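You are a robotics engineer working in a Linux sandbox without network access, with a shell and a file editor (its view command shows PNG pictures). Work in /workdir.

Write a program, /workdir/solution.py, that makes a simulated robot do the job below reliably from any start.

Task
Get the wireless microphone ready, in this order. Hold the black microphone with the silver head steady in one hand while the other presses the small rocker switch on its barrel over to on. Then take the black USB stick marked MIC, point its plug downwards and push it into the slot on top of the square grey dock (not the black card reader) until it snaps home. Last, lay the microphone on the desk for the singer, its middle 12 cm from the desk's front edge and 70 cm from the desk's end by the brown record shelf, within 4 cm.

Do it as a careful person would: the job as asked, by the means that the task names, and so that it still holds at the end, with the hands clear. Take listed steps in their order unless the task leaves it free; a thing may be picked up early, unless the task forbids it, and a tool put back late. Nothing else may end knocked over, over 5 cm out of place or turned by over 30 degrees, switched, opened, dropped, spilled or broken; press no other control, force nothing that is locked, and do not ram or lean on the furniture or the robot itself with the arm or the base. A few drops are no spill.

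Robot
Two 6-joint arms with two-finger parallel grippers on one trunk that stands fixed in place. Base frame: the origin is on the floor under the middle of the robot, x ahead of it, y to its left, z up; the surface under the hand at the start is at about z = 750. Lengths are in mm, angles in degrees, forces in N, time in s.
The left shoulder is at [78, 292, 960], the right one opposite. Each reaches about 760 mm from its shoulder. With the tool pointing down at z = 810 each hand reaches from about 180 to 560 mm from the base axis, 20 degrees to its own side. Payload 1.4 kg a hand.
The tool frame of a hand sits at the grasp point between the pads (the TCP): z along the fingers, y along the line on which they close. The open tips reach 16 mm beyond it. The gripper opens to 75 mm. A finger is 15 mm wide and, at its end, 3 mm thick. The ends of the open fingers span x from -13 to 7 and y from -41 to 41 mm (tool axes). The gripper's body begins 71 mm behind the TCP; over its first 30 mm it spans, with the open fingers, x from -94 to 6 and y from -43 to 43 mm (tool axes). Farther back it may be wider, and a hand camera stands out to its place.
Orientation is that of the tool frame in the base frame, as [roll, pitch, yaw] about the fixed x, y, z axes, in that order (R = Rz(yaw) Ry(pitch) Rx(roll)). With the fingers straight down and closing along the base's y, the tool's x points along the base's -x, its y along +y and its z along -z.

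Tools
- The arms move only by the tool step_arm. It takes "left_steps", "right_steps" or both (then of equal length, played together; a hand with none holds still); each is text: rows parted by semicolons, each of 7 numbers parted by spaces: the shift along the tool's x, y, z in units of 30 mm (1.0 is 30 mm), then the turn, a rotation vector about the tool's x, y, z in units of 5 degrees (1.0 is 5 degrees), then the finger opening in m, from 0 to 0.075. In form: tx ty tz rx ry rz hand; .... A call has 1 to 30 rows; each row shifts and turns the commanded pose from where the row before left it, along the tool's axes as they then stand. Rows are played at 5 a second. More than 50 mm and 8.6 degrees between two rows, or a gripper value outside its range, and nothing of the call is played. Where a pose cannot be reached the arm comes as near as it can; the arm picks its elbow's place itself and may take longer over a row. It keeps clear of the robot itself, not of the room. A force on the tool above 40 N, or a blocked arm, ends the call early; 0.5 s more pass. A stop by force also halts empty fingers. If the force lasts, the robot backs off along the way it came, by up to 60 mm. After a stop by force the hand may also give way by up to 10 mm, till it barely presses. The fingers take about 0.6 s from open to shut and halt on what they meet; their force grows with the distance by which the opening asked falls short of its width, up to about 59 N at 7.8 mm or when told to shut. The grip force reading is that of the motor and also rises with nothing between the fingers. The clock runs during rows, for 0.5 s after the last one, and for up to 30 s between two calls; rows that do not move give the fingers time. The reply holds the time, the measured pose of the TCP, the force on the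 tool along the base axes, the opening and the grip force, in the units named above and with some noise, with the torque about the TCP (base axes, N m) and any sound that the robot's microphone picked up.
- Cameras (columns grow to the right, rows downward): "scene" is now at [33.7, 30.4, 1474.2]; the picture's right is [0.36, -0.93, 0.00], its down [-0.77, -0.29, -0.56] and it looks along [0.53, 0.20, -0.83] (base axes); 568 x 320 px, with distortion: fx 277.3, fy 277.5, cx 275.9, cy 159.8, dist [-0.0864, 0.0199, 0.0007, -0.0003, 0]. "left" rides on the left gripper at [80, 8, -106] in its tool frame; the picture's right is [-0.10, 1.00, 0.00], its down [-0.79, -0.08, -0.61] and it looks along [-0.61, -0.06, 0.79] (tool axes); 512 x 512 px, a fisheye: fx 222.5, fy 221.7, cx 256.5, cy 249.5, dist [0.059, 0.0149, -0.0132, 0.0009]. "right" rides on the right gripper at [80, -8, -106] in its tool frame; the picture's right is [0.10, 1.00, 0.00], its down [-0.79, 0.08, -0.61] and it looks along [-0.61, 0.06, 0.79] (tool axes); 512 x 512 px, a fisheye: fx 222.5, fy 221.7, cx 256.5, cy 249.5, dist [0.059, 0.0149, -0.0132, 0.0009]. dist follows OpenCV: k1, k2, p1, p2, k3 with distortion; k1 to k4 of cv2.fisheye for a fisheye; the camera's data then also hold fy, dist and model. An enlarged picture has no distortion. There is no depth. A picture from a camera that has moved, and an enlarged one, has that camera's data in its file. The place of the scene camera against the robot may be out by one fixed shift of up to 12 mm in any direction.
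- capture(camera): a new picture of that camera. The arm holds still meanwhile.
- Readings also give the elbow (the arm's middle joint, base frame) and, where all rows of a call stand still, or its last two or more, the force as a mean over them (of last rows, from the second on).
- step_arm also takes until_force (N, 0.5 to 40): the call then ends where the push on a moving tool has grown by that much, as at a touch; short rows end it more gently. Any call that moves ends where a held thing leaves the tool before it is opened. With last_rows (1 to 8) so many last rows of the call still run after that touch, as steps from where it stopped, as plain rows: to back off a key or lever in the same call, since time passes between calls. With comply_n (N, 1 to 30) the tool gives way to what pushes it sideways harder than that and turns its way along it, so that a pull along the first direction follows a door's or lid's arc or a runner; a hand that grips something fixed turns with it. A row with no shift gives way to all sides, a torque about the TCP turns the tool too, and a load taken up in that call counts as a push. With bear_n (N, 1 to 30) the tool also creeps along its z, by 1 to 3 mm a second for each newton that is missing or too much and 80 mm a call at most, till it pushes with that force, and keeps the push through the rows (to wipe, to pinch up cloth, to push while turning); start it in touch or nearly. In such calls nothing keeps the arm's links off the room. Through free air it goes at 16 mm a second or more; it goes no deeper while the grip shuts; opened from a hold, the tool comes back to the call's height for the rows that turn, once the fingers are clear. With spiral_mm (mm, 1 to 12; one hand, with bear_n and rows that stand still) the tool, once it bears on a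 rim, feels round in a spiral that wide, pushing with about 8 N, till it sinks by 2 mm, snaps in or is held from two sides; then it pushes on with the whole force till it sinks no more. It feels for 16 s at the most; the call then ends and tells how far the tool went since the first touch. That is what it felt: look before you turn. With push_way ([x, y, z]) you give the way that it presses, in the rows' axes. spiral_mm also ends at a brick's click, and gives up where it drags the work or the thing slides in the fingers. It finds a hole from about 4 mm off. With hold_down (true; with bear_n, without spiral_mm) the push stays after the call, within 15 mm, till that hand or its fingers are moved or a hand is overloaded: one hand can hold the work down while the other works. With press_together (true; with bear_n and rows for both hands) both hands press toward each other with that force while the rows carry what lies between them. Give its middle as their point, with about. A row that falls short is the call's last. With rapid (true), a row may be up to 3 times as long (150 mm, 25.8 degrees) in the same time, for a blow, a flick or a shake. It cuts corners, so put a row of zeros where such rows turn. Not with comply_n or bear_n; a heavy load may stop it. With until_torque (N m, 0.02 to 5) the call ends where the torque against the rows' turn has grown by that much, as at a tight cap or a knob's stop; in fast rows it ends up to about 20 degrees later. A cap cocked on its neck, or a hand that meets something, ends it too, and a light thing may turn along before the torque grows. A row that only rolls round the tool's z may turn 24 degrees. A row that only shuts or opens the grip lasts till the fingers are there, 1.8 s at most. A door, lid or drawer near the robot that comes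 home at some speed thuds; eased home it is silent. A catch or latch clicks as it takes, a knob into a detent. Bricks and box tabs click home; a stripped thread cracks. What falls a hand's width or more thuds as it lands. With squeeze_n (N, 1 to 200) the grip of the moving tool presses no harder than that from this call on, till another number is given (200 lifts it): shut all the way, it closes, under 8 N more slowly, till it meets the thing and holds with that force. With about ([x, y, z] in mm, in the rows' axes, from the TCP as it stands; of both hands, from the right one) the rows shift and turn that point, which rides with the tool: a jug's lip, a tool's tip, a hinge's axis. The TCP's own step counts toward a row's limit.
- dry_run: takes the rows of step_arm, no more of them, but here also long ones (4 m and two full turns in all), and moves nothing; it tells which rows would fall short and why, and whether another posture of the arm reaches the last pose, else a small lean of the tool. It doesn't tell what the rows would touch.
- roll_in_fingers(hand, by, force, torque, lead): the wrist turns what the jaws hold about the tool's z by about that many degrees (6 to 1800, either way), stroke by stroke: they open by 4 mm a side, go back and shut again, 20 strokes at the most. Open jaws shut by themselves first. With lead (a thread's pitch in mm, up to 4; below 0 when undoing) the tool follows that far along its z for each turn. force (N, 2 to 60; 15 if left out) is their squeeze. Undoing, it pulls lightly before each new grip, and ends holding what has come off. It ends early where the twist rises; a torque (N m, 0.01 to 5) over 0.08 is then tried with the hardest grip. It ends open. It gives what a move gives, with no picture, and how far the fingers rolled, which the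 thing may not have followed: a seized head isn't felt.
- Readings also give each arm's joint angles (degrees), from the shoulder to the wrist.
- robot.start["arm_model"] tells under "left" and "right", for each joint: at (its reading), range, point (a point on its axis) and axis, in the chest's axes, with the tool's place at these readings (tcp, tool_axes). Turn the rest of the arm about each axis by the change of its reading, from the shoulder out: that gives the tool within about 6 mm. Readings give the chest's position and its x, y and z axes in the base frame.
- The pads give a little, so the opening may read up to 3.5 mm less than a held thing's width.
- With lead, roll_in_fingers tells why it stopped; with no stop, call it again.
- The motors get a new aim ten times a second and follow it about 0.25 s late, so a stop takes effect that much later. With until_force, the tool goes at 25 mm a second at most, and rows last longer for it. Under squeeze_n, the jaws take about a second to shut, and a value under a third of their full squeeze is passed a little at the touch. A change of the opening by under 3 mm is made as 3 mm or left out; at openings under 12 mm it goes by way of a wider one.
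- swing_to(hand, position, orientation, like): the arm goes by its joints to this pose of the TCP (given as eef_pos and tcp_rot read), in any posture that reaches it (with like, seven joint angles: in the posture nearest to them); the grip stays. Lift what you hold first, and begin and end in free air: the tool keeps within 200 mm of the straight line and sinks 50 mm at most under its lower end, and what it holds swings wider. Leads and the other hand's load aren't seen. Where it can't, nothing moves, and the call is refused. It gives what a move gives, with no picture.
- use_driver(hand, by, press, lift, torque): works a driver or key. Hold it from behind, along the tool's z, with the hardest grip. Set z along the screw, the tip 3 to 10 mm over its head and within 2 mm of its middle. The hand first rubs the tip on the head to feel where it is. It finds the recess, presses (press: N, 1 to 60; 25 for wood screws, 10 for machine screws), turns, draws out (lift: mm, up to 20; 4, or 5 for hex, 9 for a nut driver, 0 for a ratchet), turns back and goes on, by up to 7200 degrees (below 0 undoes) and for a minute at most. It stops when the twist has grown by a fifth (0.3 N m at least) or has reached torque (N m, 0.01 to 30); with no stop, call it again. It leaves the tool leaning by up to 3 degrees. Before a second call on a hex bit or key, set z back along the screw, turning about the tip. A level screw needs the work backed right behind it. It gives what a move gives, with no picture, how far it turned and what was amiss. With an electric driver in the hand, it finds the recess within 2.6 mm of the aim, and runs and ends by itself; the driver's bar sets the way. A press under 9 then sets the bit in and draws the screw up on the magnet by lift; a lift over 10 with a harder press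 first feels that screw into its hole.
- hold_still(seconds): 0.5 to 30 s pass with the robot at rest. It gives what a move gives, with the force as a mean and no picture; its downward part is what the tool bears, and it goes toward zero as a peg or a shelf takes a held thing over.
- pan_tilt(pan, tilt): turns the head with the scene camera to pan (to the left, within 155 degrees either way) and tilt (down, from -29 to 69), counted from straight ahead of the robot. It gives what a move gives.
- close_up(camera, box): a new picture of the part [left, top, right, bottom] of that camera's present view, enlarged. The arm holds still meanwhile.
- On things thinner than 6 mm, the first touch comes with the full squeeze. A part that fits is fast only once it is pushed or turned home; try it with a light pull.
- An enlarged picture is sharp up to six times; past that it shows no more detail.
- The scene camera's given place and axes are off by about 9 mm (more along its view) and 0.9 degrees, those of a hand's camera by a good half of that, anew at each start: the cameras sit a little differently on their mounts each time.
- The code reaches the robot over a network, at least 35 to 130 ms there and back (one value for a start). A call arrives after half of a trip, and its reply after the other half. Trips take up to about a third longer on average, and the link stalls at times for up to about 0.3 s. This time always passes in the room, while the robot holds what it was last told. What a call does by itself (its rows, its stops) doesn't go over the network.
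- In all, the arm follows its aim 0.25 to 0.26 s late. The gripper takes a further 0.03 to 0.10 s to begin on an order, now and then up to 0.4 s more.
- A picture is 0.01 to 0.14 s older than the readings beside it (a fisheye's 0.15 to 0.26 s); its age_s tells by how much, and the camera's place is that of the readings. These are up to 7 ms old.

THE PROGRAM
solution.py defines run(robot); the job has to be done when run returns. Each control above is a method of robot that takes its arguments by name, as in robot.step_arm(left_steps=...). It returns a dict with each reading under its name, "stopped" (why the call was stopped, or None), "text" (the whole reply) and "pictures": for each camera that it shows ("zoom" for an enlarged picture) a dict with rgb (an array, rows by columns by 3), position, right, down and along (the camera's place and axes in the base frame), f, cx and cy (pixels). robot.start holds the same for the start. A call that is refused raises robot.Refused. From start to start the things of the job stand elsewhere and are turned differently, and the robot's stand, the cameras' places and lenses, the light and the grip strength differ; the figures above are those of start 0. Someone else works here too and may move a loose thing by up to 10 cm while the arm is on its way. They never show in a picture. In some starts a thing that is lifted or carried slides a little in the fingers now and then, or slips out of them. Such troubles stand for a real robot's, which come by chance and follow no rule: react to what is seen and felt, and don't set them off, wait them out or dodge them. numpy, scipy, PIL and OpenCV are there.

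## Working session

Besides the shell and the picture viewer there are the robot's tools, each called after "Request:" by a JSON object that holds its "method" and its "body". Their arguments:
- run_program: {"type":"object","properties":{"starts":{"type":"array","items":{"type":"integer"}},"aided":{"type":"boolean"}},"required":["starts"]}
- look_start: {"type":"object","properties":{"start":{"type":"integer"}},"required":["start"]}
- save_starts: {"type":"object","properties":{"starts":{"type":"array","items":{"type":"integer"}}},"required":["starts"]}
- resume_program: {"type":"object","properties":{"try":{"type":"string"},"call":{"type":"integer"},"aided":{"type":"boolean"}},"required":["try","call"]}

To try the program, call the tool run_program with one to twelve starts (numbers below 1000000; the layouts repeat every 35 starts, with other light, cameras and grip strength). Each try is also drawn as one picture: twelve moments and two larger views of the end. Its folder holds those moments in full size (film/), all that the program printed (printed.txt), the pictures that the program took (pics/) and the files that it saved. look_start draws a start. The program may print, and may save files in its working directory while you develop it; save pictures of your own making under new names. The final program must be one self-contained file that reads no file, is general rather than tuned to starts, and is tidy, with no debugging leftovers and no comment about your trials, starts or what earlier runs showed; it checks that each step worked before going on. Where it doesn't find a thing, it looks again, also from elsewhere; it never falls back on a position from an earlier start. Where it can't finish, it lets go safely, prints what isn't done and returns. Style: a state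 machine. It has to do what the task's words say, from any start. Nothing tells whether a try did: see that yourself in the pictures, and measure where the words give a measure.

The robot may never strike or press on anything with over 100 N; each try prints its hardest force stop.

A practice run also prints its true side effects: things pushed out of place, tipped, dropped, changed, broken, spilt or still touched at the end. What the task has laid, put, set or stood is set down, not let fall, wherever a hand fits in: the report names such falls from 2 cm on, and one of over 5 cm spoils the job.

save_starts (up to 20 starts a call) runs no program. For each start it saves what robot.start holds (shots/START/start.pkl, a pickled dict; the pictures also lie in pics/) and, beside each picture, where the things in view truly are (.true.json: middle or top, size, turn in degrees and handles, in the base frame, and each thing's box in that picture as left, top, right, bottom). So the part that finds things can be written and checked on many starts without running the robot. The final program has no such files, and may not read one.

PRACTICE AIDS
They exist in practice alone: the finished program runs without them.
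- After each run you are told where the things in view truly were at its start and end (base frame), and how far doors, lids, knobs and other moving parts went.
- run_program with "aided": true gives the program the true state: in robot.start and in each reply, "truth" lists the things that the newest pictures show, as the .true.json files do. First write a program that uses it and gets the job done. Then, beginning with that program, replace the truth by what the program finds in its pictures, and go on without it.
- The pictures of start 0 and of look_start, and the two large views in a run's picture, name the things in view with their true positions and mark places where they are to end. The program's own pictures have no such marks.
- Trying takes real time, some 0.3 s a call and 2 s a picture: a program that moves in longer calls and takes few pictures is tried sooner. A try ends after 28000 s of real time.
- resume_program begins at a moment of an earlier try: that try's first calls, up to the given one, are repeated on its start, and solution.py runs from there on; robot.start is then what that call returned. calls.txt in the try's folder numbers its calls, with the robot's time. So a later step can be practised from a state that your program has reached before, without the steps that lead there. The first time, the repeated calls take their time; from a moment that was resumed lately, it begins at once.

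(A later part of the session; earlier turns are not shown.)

```bash
cd /workdir && cat src/p3*.py src/p4*.py
```

```text
# ---------------------------------------------------------------- the things

def lathe(*profile):
    """Points of a round body about the x axis, from (x, radius) pairs."""
    return np.array([(x, *r * heading(a)[:2]) for x, r in profile for a in range(0, 360, 10)])


def printed(corners, height, tone):
    return np.array([(x, y, height) for x, y in corners]), lambda points: UP, tone


def oblong(left, right, low, high):
    return [(left, low), (right, low), (right, high), (left, high)]


def arc(x, half_x, half_y, first, last):
    return [(x + half_x * heading(a)[0], half_y * heading(a)[1]) for a in np.linspace(first, last, 17)]


# The microphone: x runs to its head, z to its switch.
MIC = Shape([(lathe((-97.5, 12.5), (-96.8, 14), (-95, 14.6), (5, 16.6)), BLACK), (lathe((4, 16.6), (44, 20.7)), BLACK),
             (lathe((44, 22.4), (48.5, 25.6), (81, 25.6), (98, 16), (101.5, 8)), None)],
            [(lathe((44, 21)), lambda points: unit(points * [0, 1, 1]), BY_BLACK)] * 2)
MIC_BODY = Balls.along(((-84, 0, 0, 16), (40, 0, 0, 21), 10), ((62, 0, 0, 26), (74, 0, 0, 26), 2))
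SWITCH = np.array([-21.5, 0.0, 19.0])
PRESS_POINT = np.array([-17.0, -1.0, 22.0])
MIC_WEIGHT, MIC_BALANCE = 2.1, 15 * AHEAD


def rocker(angle):
    """The switch as it stands out of the barrel, with its I and O."""

    def on_top(corners):
        return Pose((-21.5, 0, 15.8), turn(angle * LEFT)) @ [(x, y, 5.2) for x, y in corners]

    foot = [(x, y, 16.2) for x, y in oblong(-29.3, -13.7, -4.1, 4.1)]
    marks = (oblong(2.4, 5.4, -0.28, 0.28), LIGHT), (arc(-4, 1.5, 1.5, 0, 339), LIGHT), (arc(-4, 0.8, 0.8, 0, 339), DARK)
    return Shape([(np.vstack([on_top(oblong(-7.7, 7.7, -3.8, 3.8)), foot]), EITHER)],
                 [(on_top(line), lambda points: UP, tone) for line, tone in marks] * 2)


SWITCH_OFF, SWITCH_ON = rocker(-10), rocker(10)

# The stick: x runs to its plug, z out of its label.
LETTER_M = [(5.5, 4.6), (3.7, 4.6), (3.7, -3.1), (1.7, 4.6), (0.2, 4.6), (-1.9, -3.1), (-1.9, 4.6), (-3.6, 4.6),
            (-3.6, -4.6), (-0.9, -4.6), (0.9, 2.1), (2.8, -4.6), (5.5, -4.6)]
LETTER_C = arc(-13, -4.75, 4.85, 32, 328) + arc(-13, -2.6, 3.05, 328, 32)
STICK_CASE, STICK_PLUG = rounded_box([-27, -9.5, -4.5], [15, 9.5, 4.5], 1.5), rounded_box([14, -6, -2.25], [27, 6, 2.25])
STICK = Shape([(STICK_CASE, DARK), (STICK_PLUG, EITHER)],
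              [printed(letter, 4.6, LIGHT) for letter in (LETTER_M, oblong(-7.25, -5.35, -4.6, 4.6), LETTER_C)])
STICK_CLOSE = Shape([(STICK_CASE, EITHER), (STICK_PLUG, EITHER)], STICK.marks)
STICK_ON_DARK = Shape([(STICK_CASE, EITHER), (STICK_PLUG, LIGHT)])
STICK_BODY = Balls.along(((-20, 0, 0, 10), (20, 0, 0, 10), 5))

# The dock: its origin is the slot, y runs to its back, away from the words "label to back".
SLOT = [printed(oblong(-6.4, 6.4, -2.6, 2.6), 0, DARK)]
WORDS = [printed(oblong(left, right, -23.1, -19.5), 0, LIGHT) for left, right in ((-19.4, -5.3), (-2.7, 2.8), (5.3, 19.2))]
DOCK = Shape([(rounded_box([-35, -35, -27.5], [35, 35, 0], 5.7), EITHER)], SLOT * 4 + WORDS * 2)
SEAMS = [(flat((0, 0, 0), yaw) @ [(35, y, z) for y, z in oblong(-29, 29, -19.8, -18.4)], lambda points, yaw=yaw: heading(yaw), DARK)
         for yaw in (0, 90, 180, 270)]
DOCK_CLOSE = Shape(DOCK.solids, SLOT * 4 + WORDS + SEAMS)
DOCK_BODY = Balls.along(*[((-23, y, -13, 14), (23, y, -13, 14), 4) for y in (-23, -8, 8, 23)])


def mic_lying(place, yaw, roll=0.0):
    return flat((place[0], place[1], DESK + 21.5), yaw) @ Pose(R=turn(-4 * LEFT) @ turn(roll * AHEAD))


def stick_lying(place, yaw, roll=0):
    return flat((place[0], place[1], DESK + (9.5 if roll % 180 else 4.5)), yaw) @ Pose(R=turn(roll * AHEAD))


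def roll_of(pose):
    return np.degrees(np.arctan2(pose.R[2, 1], pose.R[2, 2]))


def patch(view, pose, left, right, low, high, height):
    """The colours on an oblong of a thing."""
    x, y = np.meshgrid(np.linspace(left, right, 24), np.linspace(low, high, 8))
    points = np.stack([x, y, np.full_like(x, height)], axis=-1)
    return view.sample(view.rgb, view.project(pose @ points)).reshape(-1, 3).astype(float)


def find_switch(view, mic, state, covers, span):
    """The microphone, slid and rolled (by up to span) to where its switch is seen; and how well that fits."""
    guesses = [mic @ Pose(R=turn(roll * AHEAD)) for roll in range(-span, span + 1, 8)]
    guesses = [guess for guess in guesses if guess.R[:, 2] @ unit(view.eye - guess @ SWITCH) > 0.25
               and view.shows(view.project(guess @ SWITCH), 50)]
    fits = [refine(view, state, start, guess, (4, 1, 1, 4, 0.3, 0.3), covers, reaches=(0.7, 0.5, 0.3))
            for guess in guesses for start in search(view, state, [guess], 4, covers, grain=0.2)]
    return max(fits, key=lambda fit: fit[1], default=(mic, 0.0))


def find_mic(view, place):
    """Only a black barrel with a lighter head counts."""
    guesses = [mic_lying(view.at_height(place, DESK + 21.5), yaw) for yaw in range(0, 360, 8)]
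    mic, score = recognise(view, MIC, guesses, (20, 20, 20, 0.1, 1.5, 4), 70)
    mic = Pose(view.at_height(mic.p, DESK + 21.5), mic.R)
    barrel, head = (np.percentile(patch(view, mic, *span, -8, 8, 0), share) for span, share in (((-90, 30), 80), ((58, 88), 50)))
    return mic, score if barrel < min(0.8 * head, 0.45 * np.percentile(view.grey, 70)) else 0.0


def find_stick(view, place):
    """Only a black stick counts, and only one with the right label unless that faces away."""
    best, score = None, 0.0
    for roll in (0, 180, 90, -90):
        guesses = [stick_lying(place, yaw, roll) for yaw in range(0, 360, 10)]
        stick, fit = recognise(view, STICK, guesses, (20, 20, 15, 1, 1, 5), 18) if abs(roll) != 90 else \
            recognise(view, STICK, guesses, (20, 15, 20, 1, 5, 1), 18)
        top = patch(view, flat(stick.p, bearing(stick.R[:, 0])), -24, 12, -3, 3, guesses[0].p[2] - DESK).max(axis=1)
        lettered = np.ptp(np.percentile(top, [15, 85])) > 0.2 * np.median(view.grey)
        if np.percentile(top, 15) < 0.42 * np.median(view.grey) and lettered == (roll == 0) and fit > score:
            best, score = stick_lying(view.at_height(stick.p, guesses[0].p[2]), bearing(stick.R[:, 0]), roll), fit
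        if score > 0.75:
            break
    return best, score


def find_dock(view, place):
    """Only a box with words beside its slot counts, and not a black one."""
    tilts = [np.zeros(3)] + [18 * heading(way) for way in range(0, 360, 60)]
    guesses = [flat(view.at_height(place, DESK + 18) + 11 * UP, yaw).moved(0, by) for yaw in range(0, 360, 10) for by in tilts]
    starts = search(view, DOCK, guesses, 45, keep=3, grain=1.0)
    fits = [locate(view, DOCK, Pose(view.at_height(start.p, DESK + 32), start.R), (1.5, 1.5, 8, 10, 10, 4), 3, tries=20)
            for start in starts]
    dock, score = max(fits, key=lambda fit: fit[1])
    black = np.median(patch(view, dock, -20, 20, 6, 26, 0)) < 0.25 * np.percentile(view.grey, 70)
    height = DESK + 27.5 * dock.R[2, 2] + 33 * np.abs(dock.R[2, :2]).sum()
    return Pose(view.at_height(dock.p, height), dock.R), 0.0 if black else score


# ---------------------------------------------------------------- the desk, from the head's camera

def disc(mm, cell):
    return cv2.getStructuringElement(cv2.MORPH_ELLIPSE, (int(mm / cell) | 1,) * 2)


class Desk:
    """The desk's top as seen from above: its corner by the shelf, and what is dark on it."""

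    CELL = 3.0

    def __init__(self, view, corner=None):
        x, y = np.meshgrid(np.arange(100, 1300, self.CELL), np.arange(-700, 800, self.CELL), indexing="ij")
        self.grid = np.stack([x, y, np.full_like(x, DESK)], axis=-1)
        uv = view.project(self.grid)
        shown = view.shows(uv)
        self.corner = corner or self.find_corner(np.log(view.sample(view.grey, uv) + 25), shown)
        light = view.sample(view.rgb, uv).max(axis=2).astype(np.float32)
        bare = cv2.blur(cv2.morphologyEx(light, cv2.MORPH_CLOSE, np.ones((41, 41))), (9, 9))
        self.on_top = shown & (self.margin(self.grid) > 4)
        self.darkness = np.clip(1 - light / np.maximum(bare, 1), 0, 1) * self.on_top
        self.black = (light < 0.33 * np.percentile(light[self.on_top], 70)) & self.on_top

    def find_corner(self, level, shown):
        """The corner's frame: x runs along the front edge away from the shelf's end, y into the desk."""
        slope = np.stack(np.gradient(cv2.GaussianBlur(level, (0, 0), 1.2)), axis=-1)
        strong = shown & (np.hypot(slope[..., 0], slope[..., 1]) > 0.02)
        places, slope = self.grid[strong][:, :2], slope[strong]

        def brightest_step(angles, chosen):
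            lines = []
            for angle in angles:
                normal = heading(angle)[:2]
                rise = slope[chosen] @ normal
                rise = np.clip(rise, 0, 0.2) * (rise > 0.95 * np.hypot(*slope[chosen].T))
                votes = np.convolve(np.bincount((places[chosen] @ normal + 2000).astype(int), rise, 4000), np.hanning(11), "same")
                lines.append((votes.max(), angle, votes.argmax() - 1999.5))
            return max(lines)[1:]

        inward, front = brightest_step(np.arange(-80, 10, 0.5), np.hypot(*places.T) < 1000)
        depth = places @ heading(inward)[:2] - front
        along, end = brightest_step(np.arange(-3, 3.1, 0.5) + inward - 90, (depth > 10) & (depth < 350))
        corner = np.linalg.solve([heading(inward)[:2], heading(along)[:2]], [front, end])
        return flat((*corner, DESK), inward - 90)

    def margin(self, points):
        """How far points lie inside the front edge and the end."""
        return (self.corner.inv() @ points)[..., :2].min(axis=-1)

    def spots(self, length, width, count, grey=False):
        """The places within reach that look most like a black or grey oblong of that size."""
        near = np.s_[40:250, 60:410]
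        grid, likeness = self.grid[near], self.darkness[near]
        if grey:
            likeness = np.exp(-((likeness - 0.6) / 0.13) ** 2)
        u, v = np.mgrid[-36:37, -36:37] * self.CELL
        merit = np.zeros_like(likeness)
        for c, s, _ in map(heading, range(0, 180, 12)):
            beyond = np.maximum(np.abs(u * c + v * s) - length / 2, np.abs(v * c - u * s) - width / 2)
            body, ring = beyond < 0, (beyond > 4) & (beyond < 16)
            merit = np.maximum(merit, cv2.filter2D(likeness, -1, np.float32(body / body.sum() - 0.7 * ring / ring.sum())))
        merit *= self.on_top[near]
        for _ in range(count):
            place = grid.reshape(-1, 3)[merit.argmax()]
            yield place
            merit[np.linalg.norm(grid - place, axis=-1) < length * 0.6] = 0

    def clutter(self, known):
        """Black things other than the known ones, as balls; wide ones count as taller."""
        found = Balls()
        for width, radius, stride in ((24, 13, 4), (130, 38, 10)):
            core = cv2.erode(cv2.morphologyEx(self.black.astype(np.uint8), cv2.MORPH_OPEN, disc(width, self.CELL)),
                             disc(1.5 * radius, self.CELL))
            centres = self.grid[::stride, ::stride][core[::stride, ::stride] > 0] + radius * UP
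            centres = centres[(cdist(centres, known.centres) - known.radii).min(axis=1) > 16]
            found += Balls(centres, np.full(len(centres), radius))
        return found


# ---------------------------------------------------------------- moving and looking

class Setback(Exception):
    """A step did not work out."""


class Thing:
    """Something of the job. Its place is where it lies, or where it lay before a hand took it."""

    def __init__(self, name, shape, body=None, place=None):
        self.name, self.shape, self.body, self.place = name, shape, body, place
        self.holder = None

    @property
    def landmarks(self):
        """The points that a picture of it should take in: those of its fitted parts that no fingers hide."""
        points = np.vstack([points for points, tone in self.shape.solids if tone])
        return np.maximum(points, -45) if self.holder else points

    @property
    def pose(self):
        return self.holder.pose @ self.holder.hold if self.holder else self.place

    def balls(self):
        return self.body.at(self.pose) if self.pose else Balls()

    def outline(self, doubt):
        """The shape to fit. Once its place is nearly known, edges count whatever is behind them."""
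        if self.shape is DOCK and doubt < 30:
            return DOCK_CLOSE
        return STICK_CLOSE if self.shape is STICK and doubt < 8 else self.shape


class Link:
    """The robot, with its newest readings."""

    def __init__(self, robot):
        self.robot, self.readings, self.sounds = robot, robot.start, ""

    def call(self, control, **arguments):
        try:
            reply = getattr(self.robot, control)(**arguments)
        except self.robot.Refused as refusal:
            raise Setback(f"{control} was refused: {refusal}") from refusal
        if "left_eef_pos" in reply:
            self.readings = reply
        self.sounds += " ".join(line for line in reply["text"].splitlines() if line.startswith("heard"))
        return reply

    def play(self, moves, **options):
        """Leads each of these arms through its aims, all at the same time."""
        rows = {arm: arm.rows(aims) for arm, aims in moves.items()}
        count = max(map(len, rows.values()))
        rows = {arm.side + "_steps": own + arm.rows([arm.aim] * (count - len(own))) for arm, own in rows.items()}
        for first in range(0, count, 30):
            reply = self.call("step_arm", **{key: ";".join(own[first:first + 30]) for key, own in rows.items()}, **options)
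            if reply["stopped"] or "as far as the arm can" in reply["text"]:
                for arm in moves:
                    arm.aim = arm.reading
                raise Setback(f"a move fell short: {reply['stopped'] or 'out of reach'}")

    def enlarge(self, camera, whole, points, margin):
        """An enlarged picture of points, with a margin (mm); whole is that camera's full view."""
        uv = whole.project((points[:, None] + margin * np.vstack([np.eye(3), -np.eye(3)])).reshape(-1, 3))
        size = np.array(whole.grey.shape[::-1])
        half = np.clip(np.ptp(uv, axis=0) / 2, size / 12, size / 4)
        middle = np.clip((uv.min(axis=0) + uv.max(axis=0)) / 2, half, size - half)
        box = [int(edge) for edge in (*(middle - half), *(middle + half))]
        return self.call("close_up", camera=camera, box=box)["pictures"]["zoom"]


FINGER_POINT = np.array([(x, y, z) for z, ends, thickness in ((16, (5.8, -5.5), 2.6), (-9.9, (6.2, -27.3), 6.8))
                         for x in ends for y in (0.1, thickness)])
FINGER_ROOT = np.vstack([FINGER_POINT[4:] + 0.7 * UP, [(x, y, -68) for x in (8, -88) for y in (0, 30)]])
FINGER = np.vstack([FINGER_POINT, FINGER_ROOT])


def pair(corners, opening):
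    """A part of a finger, on both fingers."""
    return [(corners + [0, opening / 2, 0]) * [1, sign, 1] for sign in (-1, 1)]


class Arm:
    """One arm. Its readings are off by a shift and a turn, which each sight of a known thing measures anew."""

    def __init__(self, link, side):
        self.link, self.side = link, side
        self.view = View(link.readings["pictures"][side], self.reading.inv())
        self.shift, self.turn = np.zeros(3), np.zeros(3)
        self.lens_shift = None
        self.aim, self.asked_opening = self.reading, 75.0
        self.way, self.lead = np.zeros(6), np.zeros(6)
        self.thing = self.hold = self.grip = None

    @property
    def reading(self):
        angles = Rotation.from_euler("xyz", self.link.readings[self.side + "_tcp_rot"], degrees=True)
        return Pose(self.link.readings[self.side + "_eef_pos"], angles.as_matrix())

    @property
    def pose(self):
        return self.reading.moved(self.shift, self.turn)

    @property
    def opening(self):
        return self.link.readings[self.side + "_opening"]

    def joints(self, pose=None):
        """The joint angles as they read now, or as they will read in a pose."""
        joints = joints_for(self.side, self.reading if pose is None else pose.moved(-self.shift, -self.turn))
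        if joints is None:
            raise Setback(f"the {self.side} arm cannot reach that far")
        return joints

    def pose_at(self, joints):
        return tool_at(self.side, joints).moved(self.shift, self.turn)

    def balls(self):
        return hand_body(self.opening).at(self.pose)

    def take(self, thing):
        """The pads have centred the thing and squared it to them. The grip stays as taken, the hold as last seen."""
        hold = self.pose.inv() @ thing.pose
        axis, kept = (hold.R[:, 0], AHEAD + UP) if thing.shape is MIC else (hold.R[:, np.abs(hold.R[1]).argmax()], LEFT)
        self.hold = self.grip = hold.moved(-hold.p * LEFT, np.degrees(np.cross(axis, unit(axis * kept))))
        self.thing, thing.holder = thing, self

    def release(self, opening):
        if self.thing and self.thing.holder is self:
            self.thing.holder = None
        self.thing = None
        self.fingers(opening)

    def forget_bearings(self):
        self.shift, self.turn = np.zeros(3), np.zeros(3)

    def rows(self, aims):
        """The rows that lead through these aims."""
        rows = []
        for goal in aims:
            for aim in self.aim.line_to(goal, 48, 8.3):
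                shift, by = self.aim.way_to(aim)
                numbers = (*(shift @ self.aim.R / 30), *(by @ self.aim.R / 5), self.asked_opening / 1000)
                rows.append(" ".join(f"{number:.5f}" for number in numbers))
                self.aim = aim
        return rows

    def send(self, aims, **options):
        self.link.play({self: aims}, **options)

    def push(self, point, force):
        """By how much the soft joints' aims must lead to press with a force at a point of the tool."""
        return levers(self.side, self.joints(), point) @ force / STIFFNESS

    def burden(self, joints):
        """The same to carry the microphone."""
        loaded = self.thing and self.thing.shape is MIC
        return levers(self.side, joints, self.hold @ MIC_BALANCE) @ UP * MIC_WEIGHT / STIFFNESS if loaded else np.zeros(6)

    def follow(self, route, pushes=None):
        """Goes through joint angles, one set a row. Each joint's aim leads by its friction, by what it has lacked and by
        its share of the load and of a push."""
        aims, last = [], self.joints()
        for joints, push in zip(route, pushes or [0] * len(route)):
            moving = np.abs(joints - last) > FRICTION / 4
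            self.way, last = np.where(moving, np.sign(joints - last), self.way), np.where(moving, joints, last)
            aim = joints + FRICTION * self.way + self.lead + self.burden(joints) + push
            aims.append(tool_at(self.side, np.clip(aim, JOINT_LOW - 8 * np.eye(6)[2], JOINT_HIGH)))
        self.send(aims + aims[-1:] * (1 if pushes else 2))

    def learn(self, joints):
        """Adds to the lead of the joints that have stopped short of these angles."""
        miss = joints - self.joints()
        most = np.array([0.2, 0.8, 0.8, 2.4, 2.4, 1.2])
        self.lead = np.clip(self.lead + 0.7 * np.clip(miss, -2, 2) * (miss * self.way > 0), -most, most)

    def move(self, goal, step=15.0, within=4.0, tries=4):
        """In a straight line, with corrections till the fingertips are that near their place."""
        for attempt in range(tries):
            if attempt:
                self.learn(self.joints(goal))
            self.follow([self.joints(pose) for pose in self.pose.line_to(goal, step)])
            miss = np.linalg.norm(self.pose @ TIP - goal @ TIP)
            if miss < within:
                break
        if miss > 35:
            raise Setback(f"the {self.side} hand does not get where it is sent")

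    def relax(self):
        """Puts each joint's aim in the middle of its friction."""
        self.way[:] = 0
        self.follow([self.joints()])

    def nudge(self, point, shift):
        """Moves a point of the tool a little with the light joints. The aim is only shifted, as turns come in coarse
        steps; the shoulder's share of that is lost in its friction."""
        joints, light = self.joints(), [0, 2, 3]
        change = np.zeros(6)
        change[light] = np.linalg.solve(levers(self.side, joints, point)[light].T, shift)
        way = np.where(np.abs(change) > FRICTION / 8, np.sign(change), self.way)
        change += 0.8 * FRICTION * (way - self.way)
        change[1], self.way = -change[2] - change[3], way
        self.send([self.aim.moved(change @ levers(self.side, joints, WRIST))] * 2)

    def trim(self, point, place, within, tries=8):
        """Brings a point of the tool the last millimetres to its place."""
        for _ in range(tries):
            miss = place - self.pose @ point
            if np.linalg.norm(miss * [1, 1, 0.4]) < within:
                break
            self.nudge(point, 0.8 * miss)

    def touch_down(self, goal):
        """Comes to a pose at the desk by way of a light touch, which tells the true height."""
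        self.follow([self.joints(goal.moved(height * UP)) for height in range(12, -12, -3)])
        self.relax()
        height = (self.pose @ [TIP, HEEL])[:, 2].min() - DESK
        if height > 22:
            raise Setback(f"the {self.side} hand has met something above the desk")
        say("touch", round(height, 1))
        self.shift[2] -= height
        self.trim(TIP, goal @ TIP, 1.2, tries=4)

    def travel(self, goal, obstacles):
        """By the joints, in an arch as high as the obstacles ask."""
        first, last = self.joints(), self.joints(goal)
        self.lead = np.zeros(6)
        body = hand_body(self.opening) + Balls(TIP[None], np.array([8.0]))
        if self.thing:
            body += self.thing.body.at(self.hold)

        def room(pose):
            return min(body.at(pose).gap(obstacles), body.at(pose).height())

        routes, wanted = [], min(40, room(self.pose) - 3, room(goal) - 3)
        count = 4 + int(max(np.abs(last - first).max() / 6, self.pose.gap_to(goal)[0] / (16 if self.thing else 30)))
        for arch in (0, 3, 6, 10, 15, 22):
            route = [first + (last - first) * s - np.eye(6)[1] * arch * min(1, 4 * s, 4 - 4 * s)
                     for s in np.linspace(0, 1, count + 1)[1:]]
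            routes.append((min(room(self.pose_at(joints)) for joints in route), -arch, route))
            if routes[-1][0] >= wanted:
                break
        self.follow(max(routes)[2])
        if self.pose.gap_to(goal)[0] > 6:
            self.move(goal)

    def fingers(self, opening, **options):
        self.asked_opening = opening
        self.send([self.aim] * 5, **options)

    def look(self, points, margin):
        """An enlarged picture of the points, from the hand as it is believed to stand."""
        picture = self.link.enlarge(self.side, self.view, self.pose.inv() @ points, margin)
        return View(picture, self.pose @ Pose(np.zeros(3) if self.lens_shift is None else self.lens_shift) @ self.reading.inv())

    def covers(self):
        """What the fingers and the thing in them hide."""
        held = [self.thing.pose @ points for points, _ in self.thing.shape.solids] if self.thing else []
        return [self.pose @ points for points in pair(FINGER, self.opening)] + held

    def fingertips(self):
        """The fingers' points, as a thing to look at."""
        parts = (FINGER_POINT, DARK), (FINGER_ROOT, None)
        shape = Shape([(points, tone) for part, tone in parts for points in pair(part, self.opening)])
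        return Thing(self.side + " fingers", shape, place=self.pose)

    def camera_error(self):
        """How well the open fingers are seen, and how far the camera then sits from its given place."""
        seen, score = self.behold(self.fingertips(), 12, 0.4)
        return score, TIP - self.pose.inv() @ (seen @ TIP)

    def adopt(self, seen, believed):
        """Puts the difference between a thing as seen and as believed down to the arm's readings."""
        self.shift, self.turn = self.reading.way_to(believed @ seen.inv() @ self.pose)

    def behold(self, thing, doubt, twist, covers=()):
        """Where a thing is seen that is within doubt (mm) and about twist (degrees) of where it is believed to be; and
        how well it fits."""
        self.link.call("hold_still", seconds=0.5)
        shape, holder = thing.outline(doubt), thing.holder
        if holder and holder is not self:
            fingers = [(holder.hold.inv() @ points, None) for points in pair(FINGER, holder.opening)]
            shape = Shape(shape.solids + fingers, shape.marks)
        view = self.look(thing.pose @ thing.landmarks, 12 + doubt)
        twists = twist * np.array([0.05 if thing.shape is MIC else 1, 1, 1])
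        seen, score = locate(view, shape, thing.pose, (*[doubt / 3] * 3, *twists), doubt, covers)
        if score < 0.65 and doubt < 30:
            farther, fit = locate(view, shape, thing.pose, (*[doubt / 3 + 4] * 3, *(2 * twists)), doubt + 12, covers)
            seen, score = (farther, fit) if fit > max(score + 0.15, 0.6) else (seen, score)
        return seen, score

    def observe(self, thing, doubt, twist, covers=()):
        seen, score = self.behold(thing, doubt, twist, covers)
        if score < (0.55 if doubt > 30 else 0.35):
            raise Setback(f"the {self.side} hand does not see the {thing.name} where it should be")
        return seen

    def sight(self, thing, doubt, twist):
        """Takes the arm's bearings from a thing."""
        self.adopt(self.observe(thing, doubt, twist, self.covers()), thing.pose)

    def guide(self, other, doubt):
        """Gives the other arm its bearings against the stick in this hand. This camera has the desk behind the other's
        fingers; the other camera, which has this dark hand behind the stick, then finds the stick near that line."""
        other.shift, other.turn = other.reading.way_to(self.observe(other.fingertips(), doubt, doubt / 12, self.covers()))
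        stick, line = self.thing.pose, unit(other.pose @ TIP - self.pose @ LENS)
        view = other.look(stick @ self.thing.landmarks, 22)
        guesses = [stick.moved(depth * line) for depth in range(-20, 21, 2)]
        fits = [refine(view, STICK_ON_DARK, guess, guess, [2] * 6, other.covers()) for guess in guesses]
        seen, _ = max(fits, key=lambda fit: fit[1])
        seen, score = refine(view, STICK_ON_DARK, seen, seen, [4] * 6, other.covers())
        peek(view, STICK_ON_DARK, seen, score, stick)
        if score > 0.7:
            other.adopt(seen, stick)

    def gauge_hold(self, doubt):
        """Finds how the thing sits in the fingers, between which it can slide and pivot."""
        twist = 0.4 + 0.7 * doubt * np.abs(self.hold.R[1])
        self.hold = self.pose.inv() @ self.observe(self.thing, doubt, twist, self.covers()[:2])
```

```bash
cd /workdir && cat src/p5*.py
```

```text
# ---------------------------------------------------------------- choosing poses

SINGERS_PLACE = np.array([700.0, 120.0, 0.0])  # from the desk's corner by the shelf
SHADE = 280  # how far ahead the robot's own shadow lies on the desk
PARKED = {side: leaning(-UP, -AHEAD, 0, np.zeros(3), np.array(place))
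          for side, place in (("left", (250, 470, 1030)), ("right", (230, -500, 1030)))}


def optimise(merit, low, high, draws=250):
    """The values between low and high with the best merit, by random draws that close in; and that merit."""
    dice = np.random.default_rng(0)
    low, high = np.array(low, float), np.array(high, float)
    best, top = None, -np.inf
    for width, count in ((None, draws), (0.25, 150), (0.1, 150), (0.04, 150)):
        for _ in range(count):
            values = np.clip(dice.normal(best, width * (high - low)), low, high) if width else dice.uniform(low, high)
            value = merit(*values)
            if value > top:
                best, top = values, value
    return best, top


def backdrop(lens, points, desk, obstacles):
    """How far the lines of sight past these points keep from all that is not bare, lit desk."""
    sight = unit(points - lens)
    behind = points + sight * ((DESK - points[:, 2]) / np.minimum(sight[:, 2], -0.3))[:, None]
    lines = np.linspace(points, behind, 5)[1:].reshape(-1, 3)
    return min(Balls(lines, np.zeros(len(lines))).gap(obstacles), desk.margin(behind).min(), behind[:, 0].min() - SHADE,
               300 * (-sight[:, 2].max() - 0.45))


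def plan_gauging(side, swing, desk, obstacles):
    """Where a hand's camera has the bare desk behind the open fingers."""
    fingers = np.array([(0, y, z) for y in (-40, 40) for z in (16, -10)])

    def tool(x, y):
        place = np.array([x, y, DESK + 70])
        return leaning(-UP, heading(bearing(SHOULDERS[side] - place) + swing), 0, TIP, place)

    def merit(x, y):
        pose = tool(x, y)
        return min(3 * room_for(side, 66, obstacles, pose), backdrop(pose @ LENS, pose @ fingers, desk, obstacles))

    return tool(*optimise(merit, (280, -300), (560, 300))[0])


def mic_grip(lean, along):
    """The tool across the barrel and leant toward its tail, with the tips below the axis."""
    return leaning(-UP, -AHEAD, lean, TIP, np.array([along, 0, -14.0]))


def lifted(mic):
    """Just off the desk; the head is held higher, as it sags."""
    return mic.moved(40 * UP, -8 * np.cross(UP, mic.R[:, 0]))


def plan_rest(thing, obstacles):
    """A place near a thing's own with room to lay it down."""
    places = [thing.place.moved((x, y, 0)) for x in range(-30, 31, 10) for y in range(-30, 31, 10)]
    return max(places, key=lambda place: min(thing.body.at(place).gap(obstacles), 25) - thing.place.gap_to(place)[0] / 4)


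def plan_laying(mic, grip, place, desk, obstacles):
    """How the microphone is best turned at a place."""

    def laid(yaw):
        return mic.moved((place - mic.p) * [1, 1, 0], yaw * UP)

    def merit(yaw):
        body = MIC_BODY.at(laid(yaw))
        room = min(room_for("left", 60, obstacles, laid(yaw) @ grip.inv()), body.gap(obstacles), desk.margin(body.centres).min())
        return min(room, 20) - abs(yaw) / 20

    return laid(max(range(-60, 91, 5), key=merit))


def plan_press(mic, hold, desk, obstacles):
    """Where the left hand offers the microphone, and the right hand's pose on the end of its switch."""
    left, right = hand_body(32).at(hold.inv()), hand_body(3)

    def poses(x, y, yaw, roll, twist, tilt, lean):
        offered = lifted(mic.moved((x, y, 0), yaw * UP) @ Pose(R=turn((roll - roll_of(mic)) * AHEAD)))
        return offered, offered @ Pose(PRESS_POINT, turn(tilt * LEFT)) @ leaning(-UP, heading(twist - 90), lean, FINGER_END, np.zeros(3))

    def merit(*values):
        offered, tool = poses(*values)
        reach = min(slack("left", offered @ hold.inv()), slack("right", tool, tool.moved(60 * UP)))
        if reach < 0:
            return reach - 100
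        body = MIC_BODY.at(offered)
        way = body + MIC_BODY.at(mic.line_to(offered, np.hypot(*values[:2]) / 1.9 + 1, 90)[0])
        room = min(reach, left.at(offered).gap(right.at(tool)), right.at(tool).gap(obstacles), left.at(offered).height(),
                   way.gap(obstacles) + 15 - min(5, MIC_BODY.at(mic).gap(obstacles)), desk.margin(body.centres).min())
        behind = body.at(Pose(40 * unit(offered.p - tool @ LENS))).gap(obstacles)
        return min(room, 16) + min(behind, 15) / 5 - np.sum(np.abs(values) / (80, 80, 20, 10, 10, 8, 3))

    return poses(*optimise(merit, (-200, -200, -35, -20, -30, 0, -8), (80, 80, 35, 25, 30, 45, 30), 800)[0])


SEATED = Pose(15 * UP, np.column_stack([-UP, -AHEAD, LEFT]))  # the stick in the dock
PLUG = 27 * AHEAD
PAD = np.array([-3.0, 0.0, 11.5])
STAND_OFF = 45  # from where the right hand closes in on the offered stick
STEEP = 55  # the least lean at which a hand that points along the stick can take it off the desk


def tail_grip(side, lean):
    """The tool on the stick's tail, pointing to the plug and leant toward the side that a roll would turn up."""
    return Pose(R=turn(-side * AHEAD)) @ leaning(AHEAD, UP, lean, PAD, np.array([-13.0, 0, 0]))


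def desk_grip(roll, camera, lean, along):
    """The tool across the stick as it lies, with its camera toward the plug (+1) or the tail (-1)."""
    low = 9.5 if roll % 180 else 4.5
    grip = leaning(-UP, camera * AHEAD, lean, TIP, np.array([along, 0, -low]))
    return Pose(R=turn(-roll * AHEAD)) @ grip.moved(max(0.0, -low - (grip @ HEEL)[2]) * UP)


def room_for(side, opening, obstacles, tool, lift=70):
    """The least of the joints' slack and the hand's clearances, at a pose and above it."""
    reach = slack(side, tool, tool.moved(lift * UP))
    if reach < 0:
        return reach - 100
    hand = hand_body(opening).at(tool)
    return min(reach, hand.gap(obstacles), hand.height() + 12)


CORNERS = [np.array([x, y, 0.0]) for x in (-1, 1) for y in (-1, 1)]
HALF = np.array([1, 0.5, 0])  # of the tilt across the slot, where room is short


def entering(corner, share, plug):
    """The stick with its plug at a place on the dock, tipped by a share of the tilt that makes a corner of the plug lead."""
    R = turn(np.cross(UP, corner) * 14 * share) @ SEATED.R
    return Pose(plug - R @ PLUG, R)


def corner_room(dock, corner, grip, obstacles):
    """The room for the right hand while this corner leads; its camera has to look down on the dock."""
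    tool = entering(corner, 1, 0 * UP) @ grip
    return min(room_for("right", 20, obstacles, dock @ tool, 15), ((tool @ LENS)[2] - 25) / 2)


def plan_corners(dock, hold, obstacles):
    """The corners that can lead, best first: the arm drags the plug more surely away from its shoulder."""
    outward = heading(bearing(dock.p - SHOULDERS["right"]))
    rooms = [(corner_room(dock, corner, hold.inv(), obstacles), corner) for corner in CORNERS]
    if max(room for room, _ in rooms) < 5:
        rooms += [(corner_room(dock, corner * HALF, hold.inv(), obstacles), corner * HALF) for corner in CORNERS]
    rooms.sort(key=lambda item: -min(item[0], 8) - 2 * outward @ dock.R @ item[1])
    return [corner for room, corner in rooms if room >= min(5, rooms[0][0])]


def plan_insertion(dock, obstacles, up):
    """For each side of the stick, the right hand's best lean toward it, best first. The side that is up is taken
    straight off the desk."""
    plans = []
    for side in (0, 90, 180, -90):
        for lean in (STEEP,) if side == up else range(20, 56, 5):
            grip = tail_grip(side, lean)
            tipped = max(corner_room(dock, corner, grip, obstacles) for corner in CORNERS)
            room = min(room_for("right", 20, obstacles, dock @ SEATED @ grip, 60), tipped + 2)
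            plans.append((min(room, 20) - abs(lean - 30) / 4, side, lean))
    return sorted(plans, reverse=True)


def plan_handover(left_grip, right_grip, desk, obstacles):
    """Where the left hand offers the stick to the right one."""
    left, right = hand_body(20).at(left_grip), hand_body(54).at(right_grip)
    hands = left + right + right.at(Pose(-STAND_OFF * right_grip.R[:, 2])) + STICK_BODY
    tips = np.array([(0, y, z) for y in (-30, 30) for z in (16, -STAND_OFF)])

    def offered(x, y, height, yaw, pitch, roll):
        return flat((x, y, DESK + height), yaw) @ Pose(R=turn(pitch * LEFT) @ turn(roll * AHEAD))

    def merit(*values):
        stick = offered(*values)
        tool = stick @ right_grip
        reach = min(slack("left", stick @ left_grip), slack("right", tool, tool.moved(-STAND_OFF * tool.R[:, 2])))
        if reach < 0:
            return reach - 100
        body = hands.at(stick)
        room = min(reach, body.gap(obstacles) - 10, body.height() - 5, desk.margin(stick.p) / 3)
        sight = backdrop(stick @ left_grip @ LENS, tool @ tips, desk, obstacles)
        return min(room, 10) + min(room, 20) / 3 + min(sight, 25) / 3 - values[2] / 20

    return offered(*optimise(merit, (300, -150, 25, -30, 0, -60), (500, 100, 110, 130, 75, 60), 1500)[0])


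def plan_waiting(hold, desk, obstacles):
    """Where the right hand holds the stick low over the desk, well to the right of what the head has to see."""

    def tool(x, y, lean):
        plug = np.array([x, y, DESK + 45])
        return leaning(-UP, heading(bearing(SHOULDERS["right"] - plug)), lean, hold @ PLUG, plug)

    def merit(x, y, lean):
        pose = tool(x, y, lean)
        room = min(room_for("right", 20, obstacles, pose), STICK_BODY.at(pose @ hold).gap(obstacles) - 15, desk.margin(pose.p) - 50)
        return min(room, 12) - max(y + 280, 0) / 15 - x / 100

    return tool(*optimise(merit, (290, -400, 0), (460, -100, 35))[0])


def plan_move(stick, side, grip, wanted, desk, obstacles):
    """Where one hand should lay the stick for a wanted (side, grip) to take it; and the room that this leaves."""

    def laid(x, y, yaw):
        return stick_lying((x, y), yaw, round(roll_of(stick) / 90) * 90)

    def merit(*values):
        pose = laid(*values)
        room = min(room_for(side, 40, obstacles, pose @ grip), room_for(wanted[0], 40, obstacles, pose @ wanted[1]),
                   STICK_BODY.at(pose).gap(obstacles) - 20, desk.margin(pose.p) - 50)
        return min(room, 18) - np.dot(stick.gap_to(pose), (1 / 40, 1 / 30))

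    values, top = optimise(merit, (*(stick.p[:2] - 200), -180), (*(stick.p[:2] + 200), 180), 800)
    return top, laid(*values)
```

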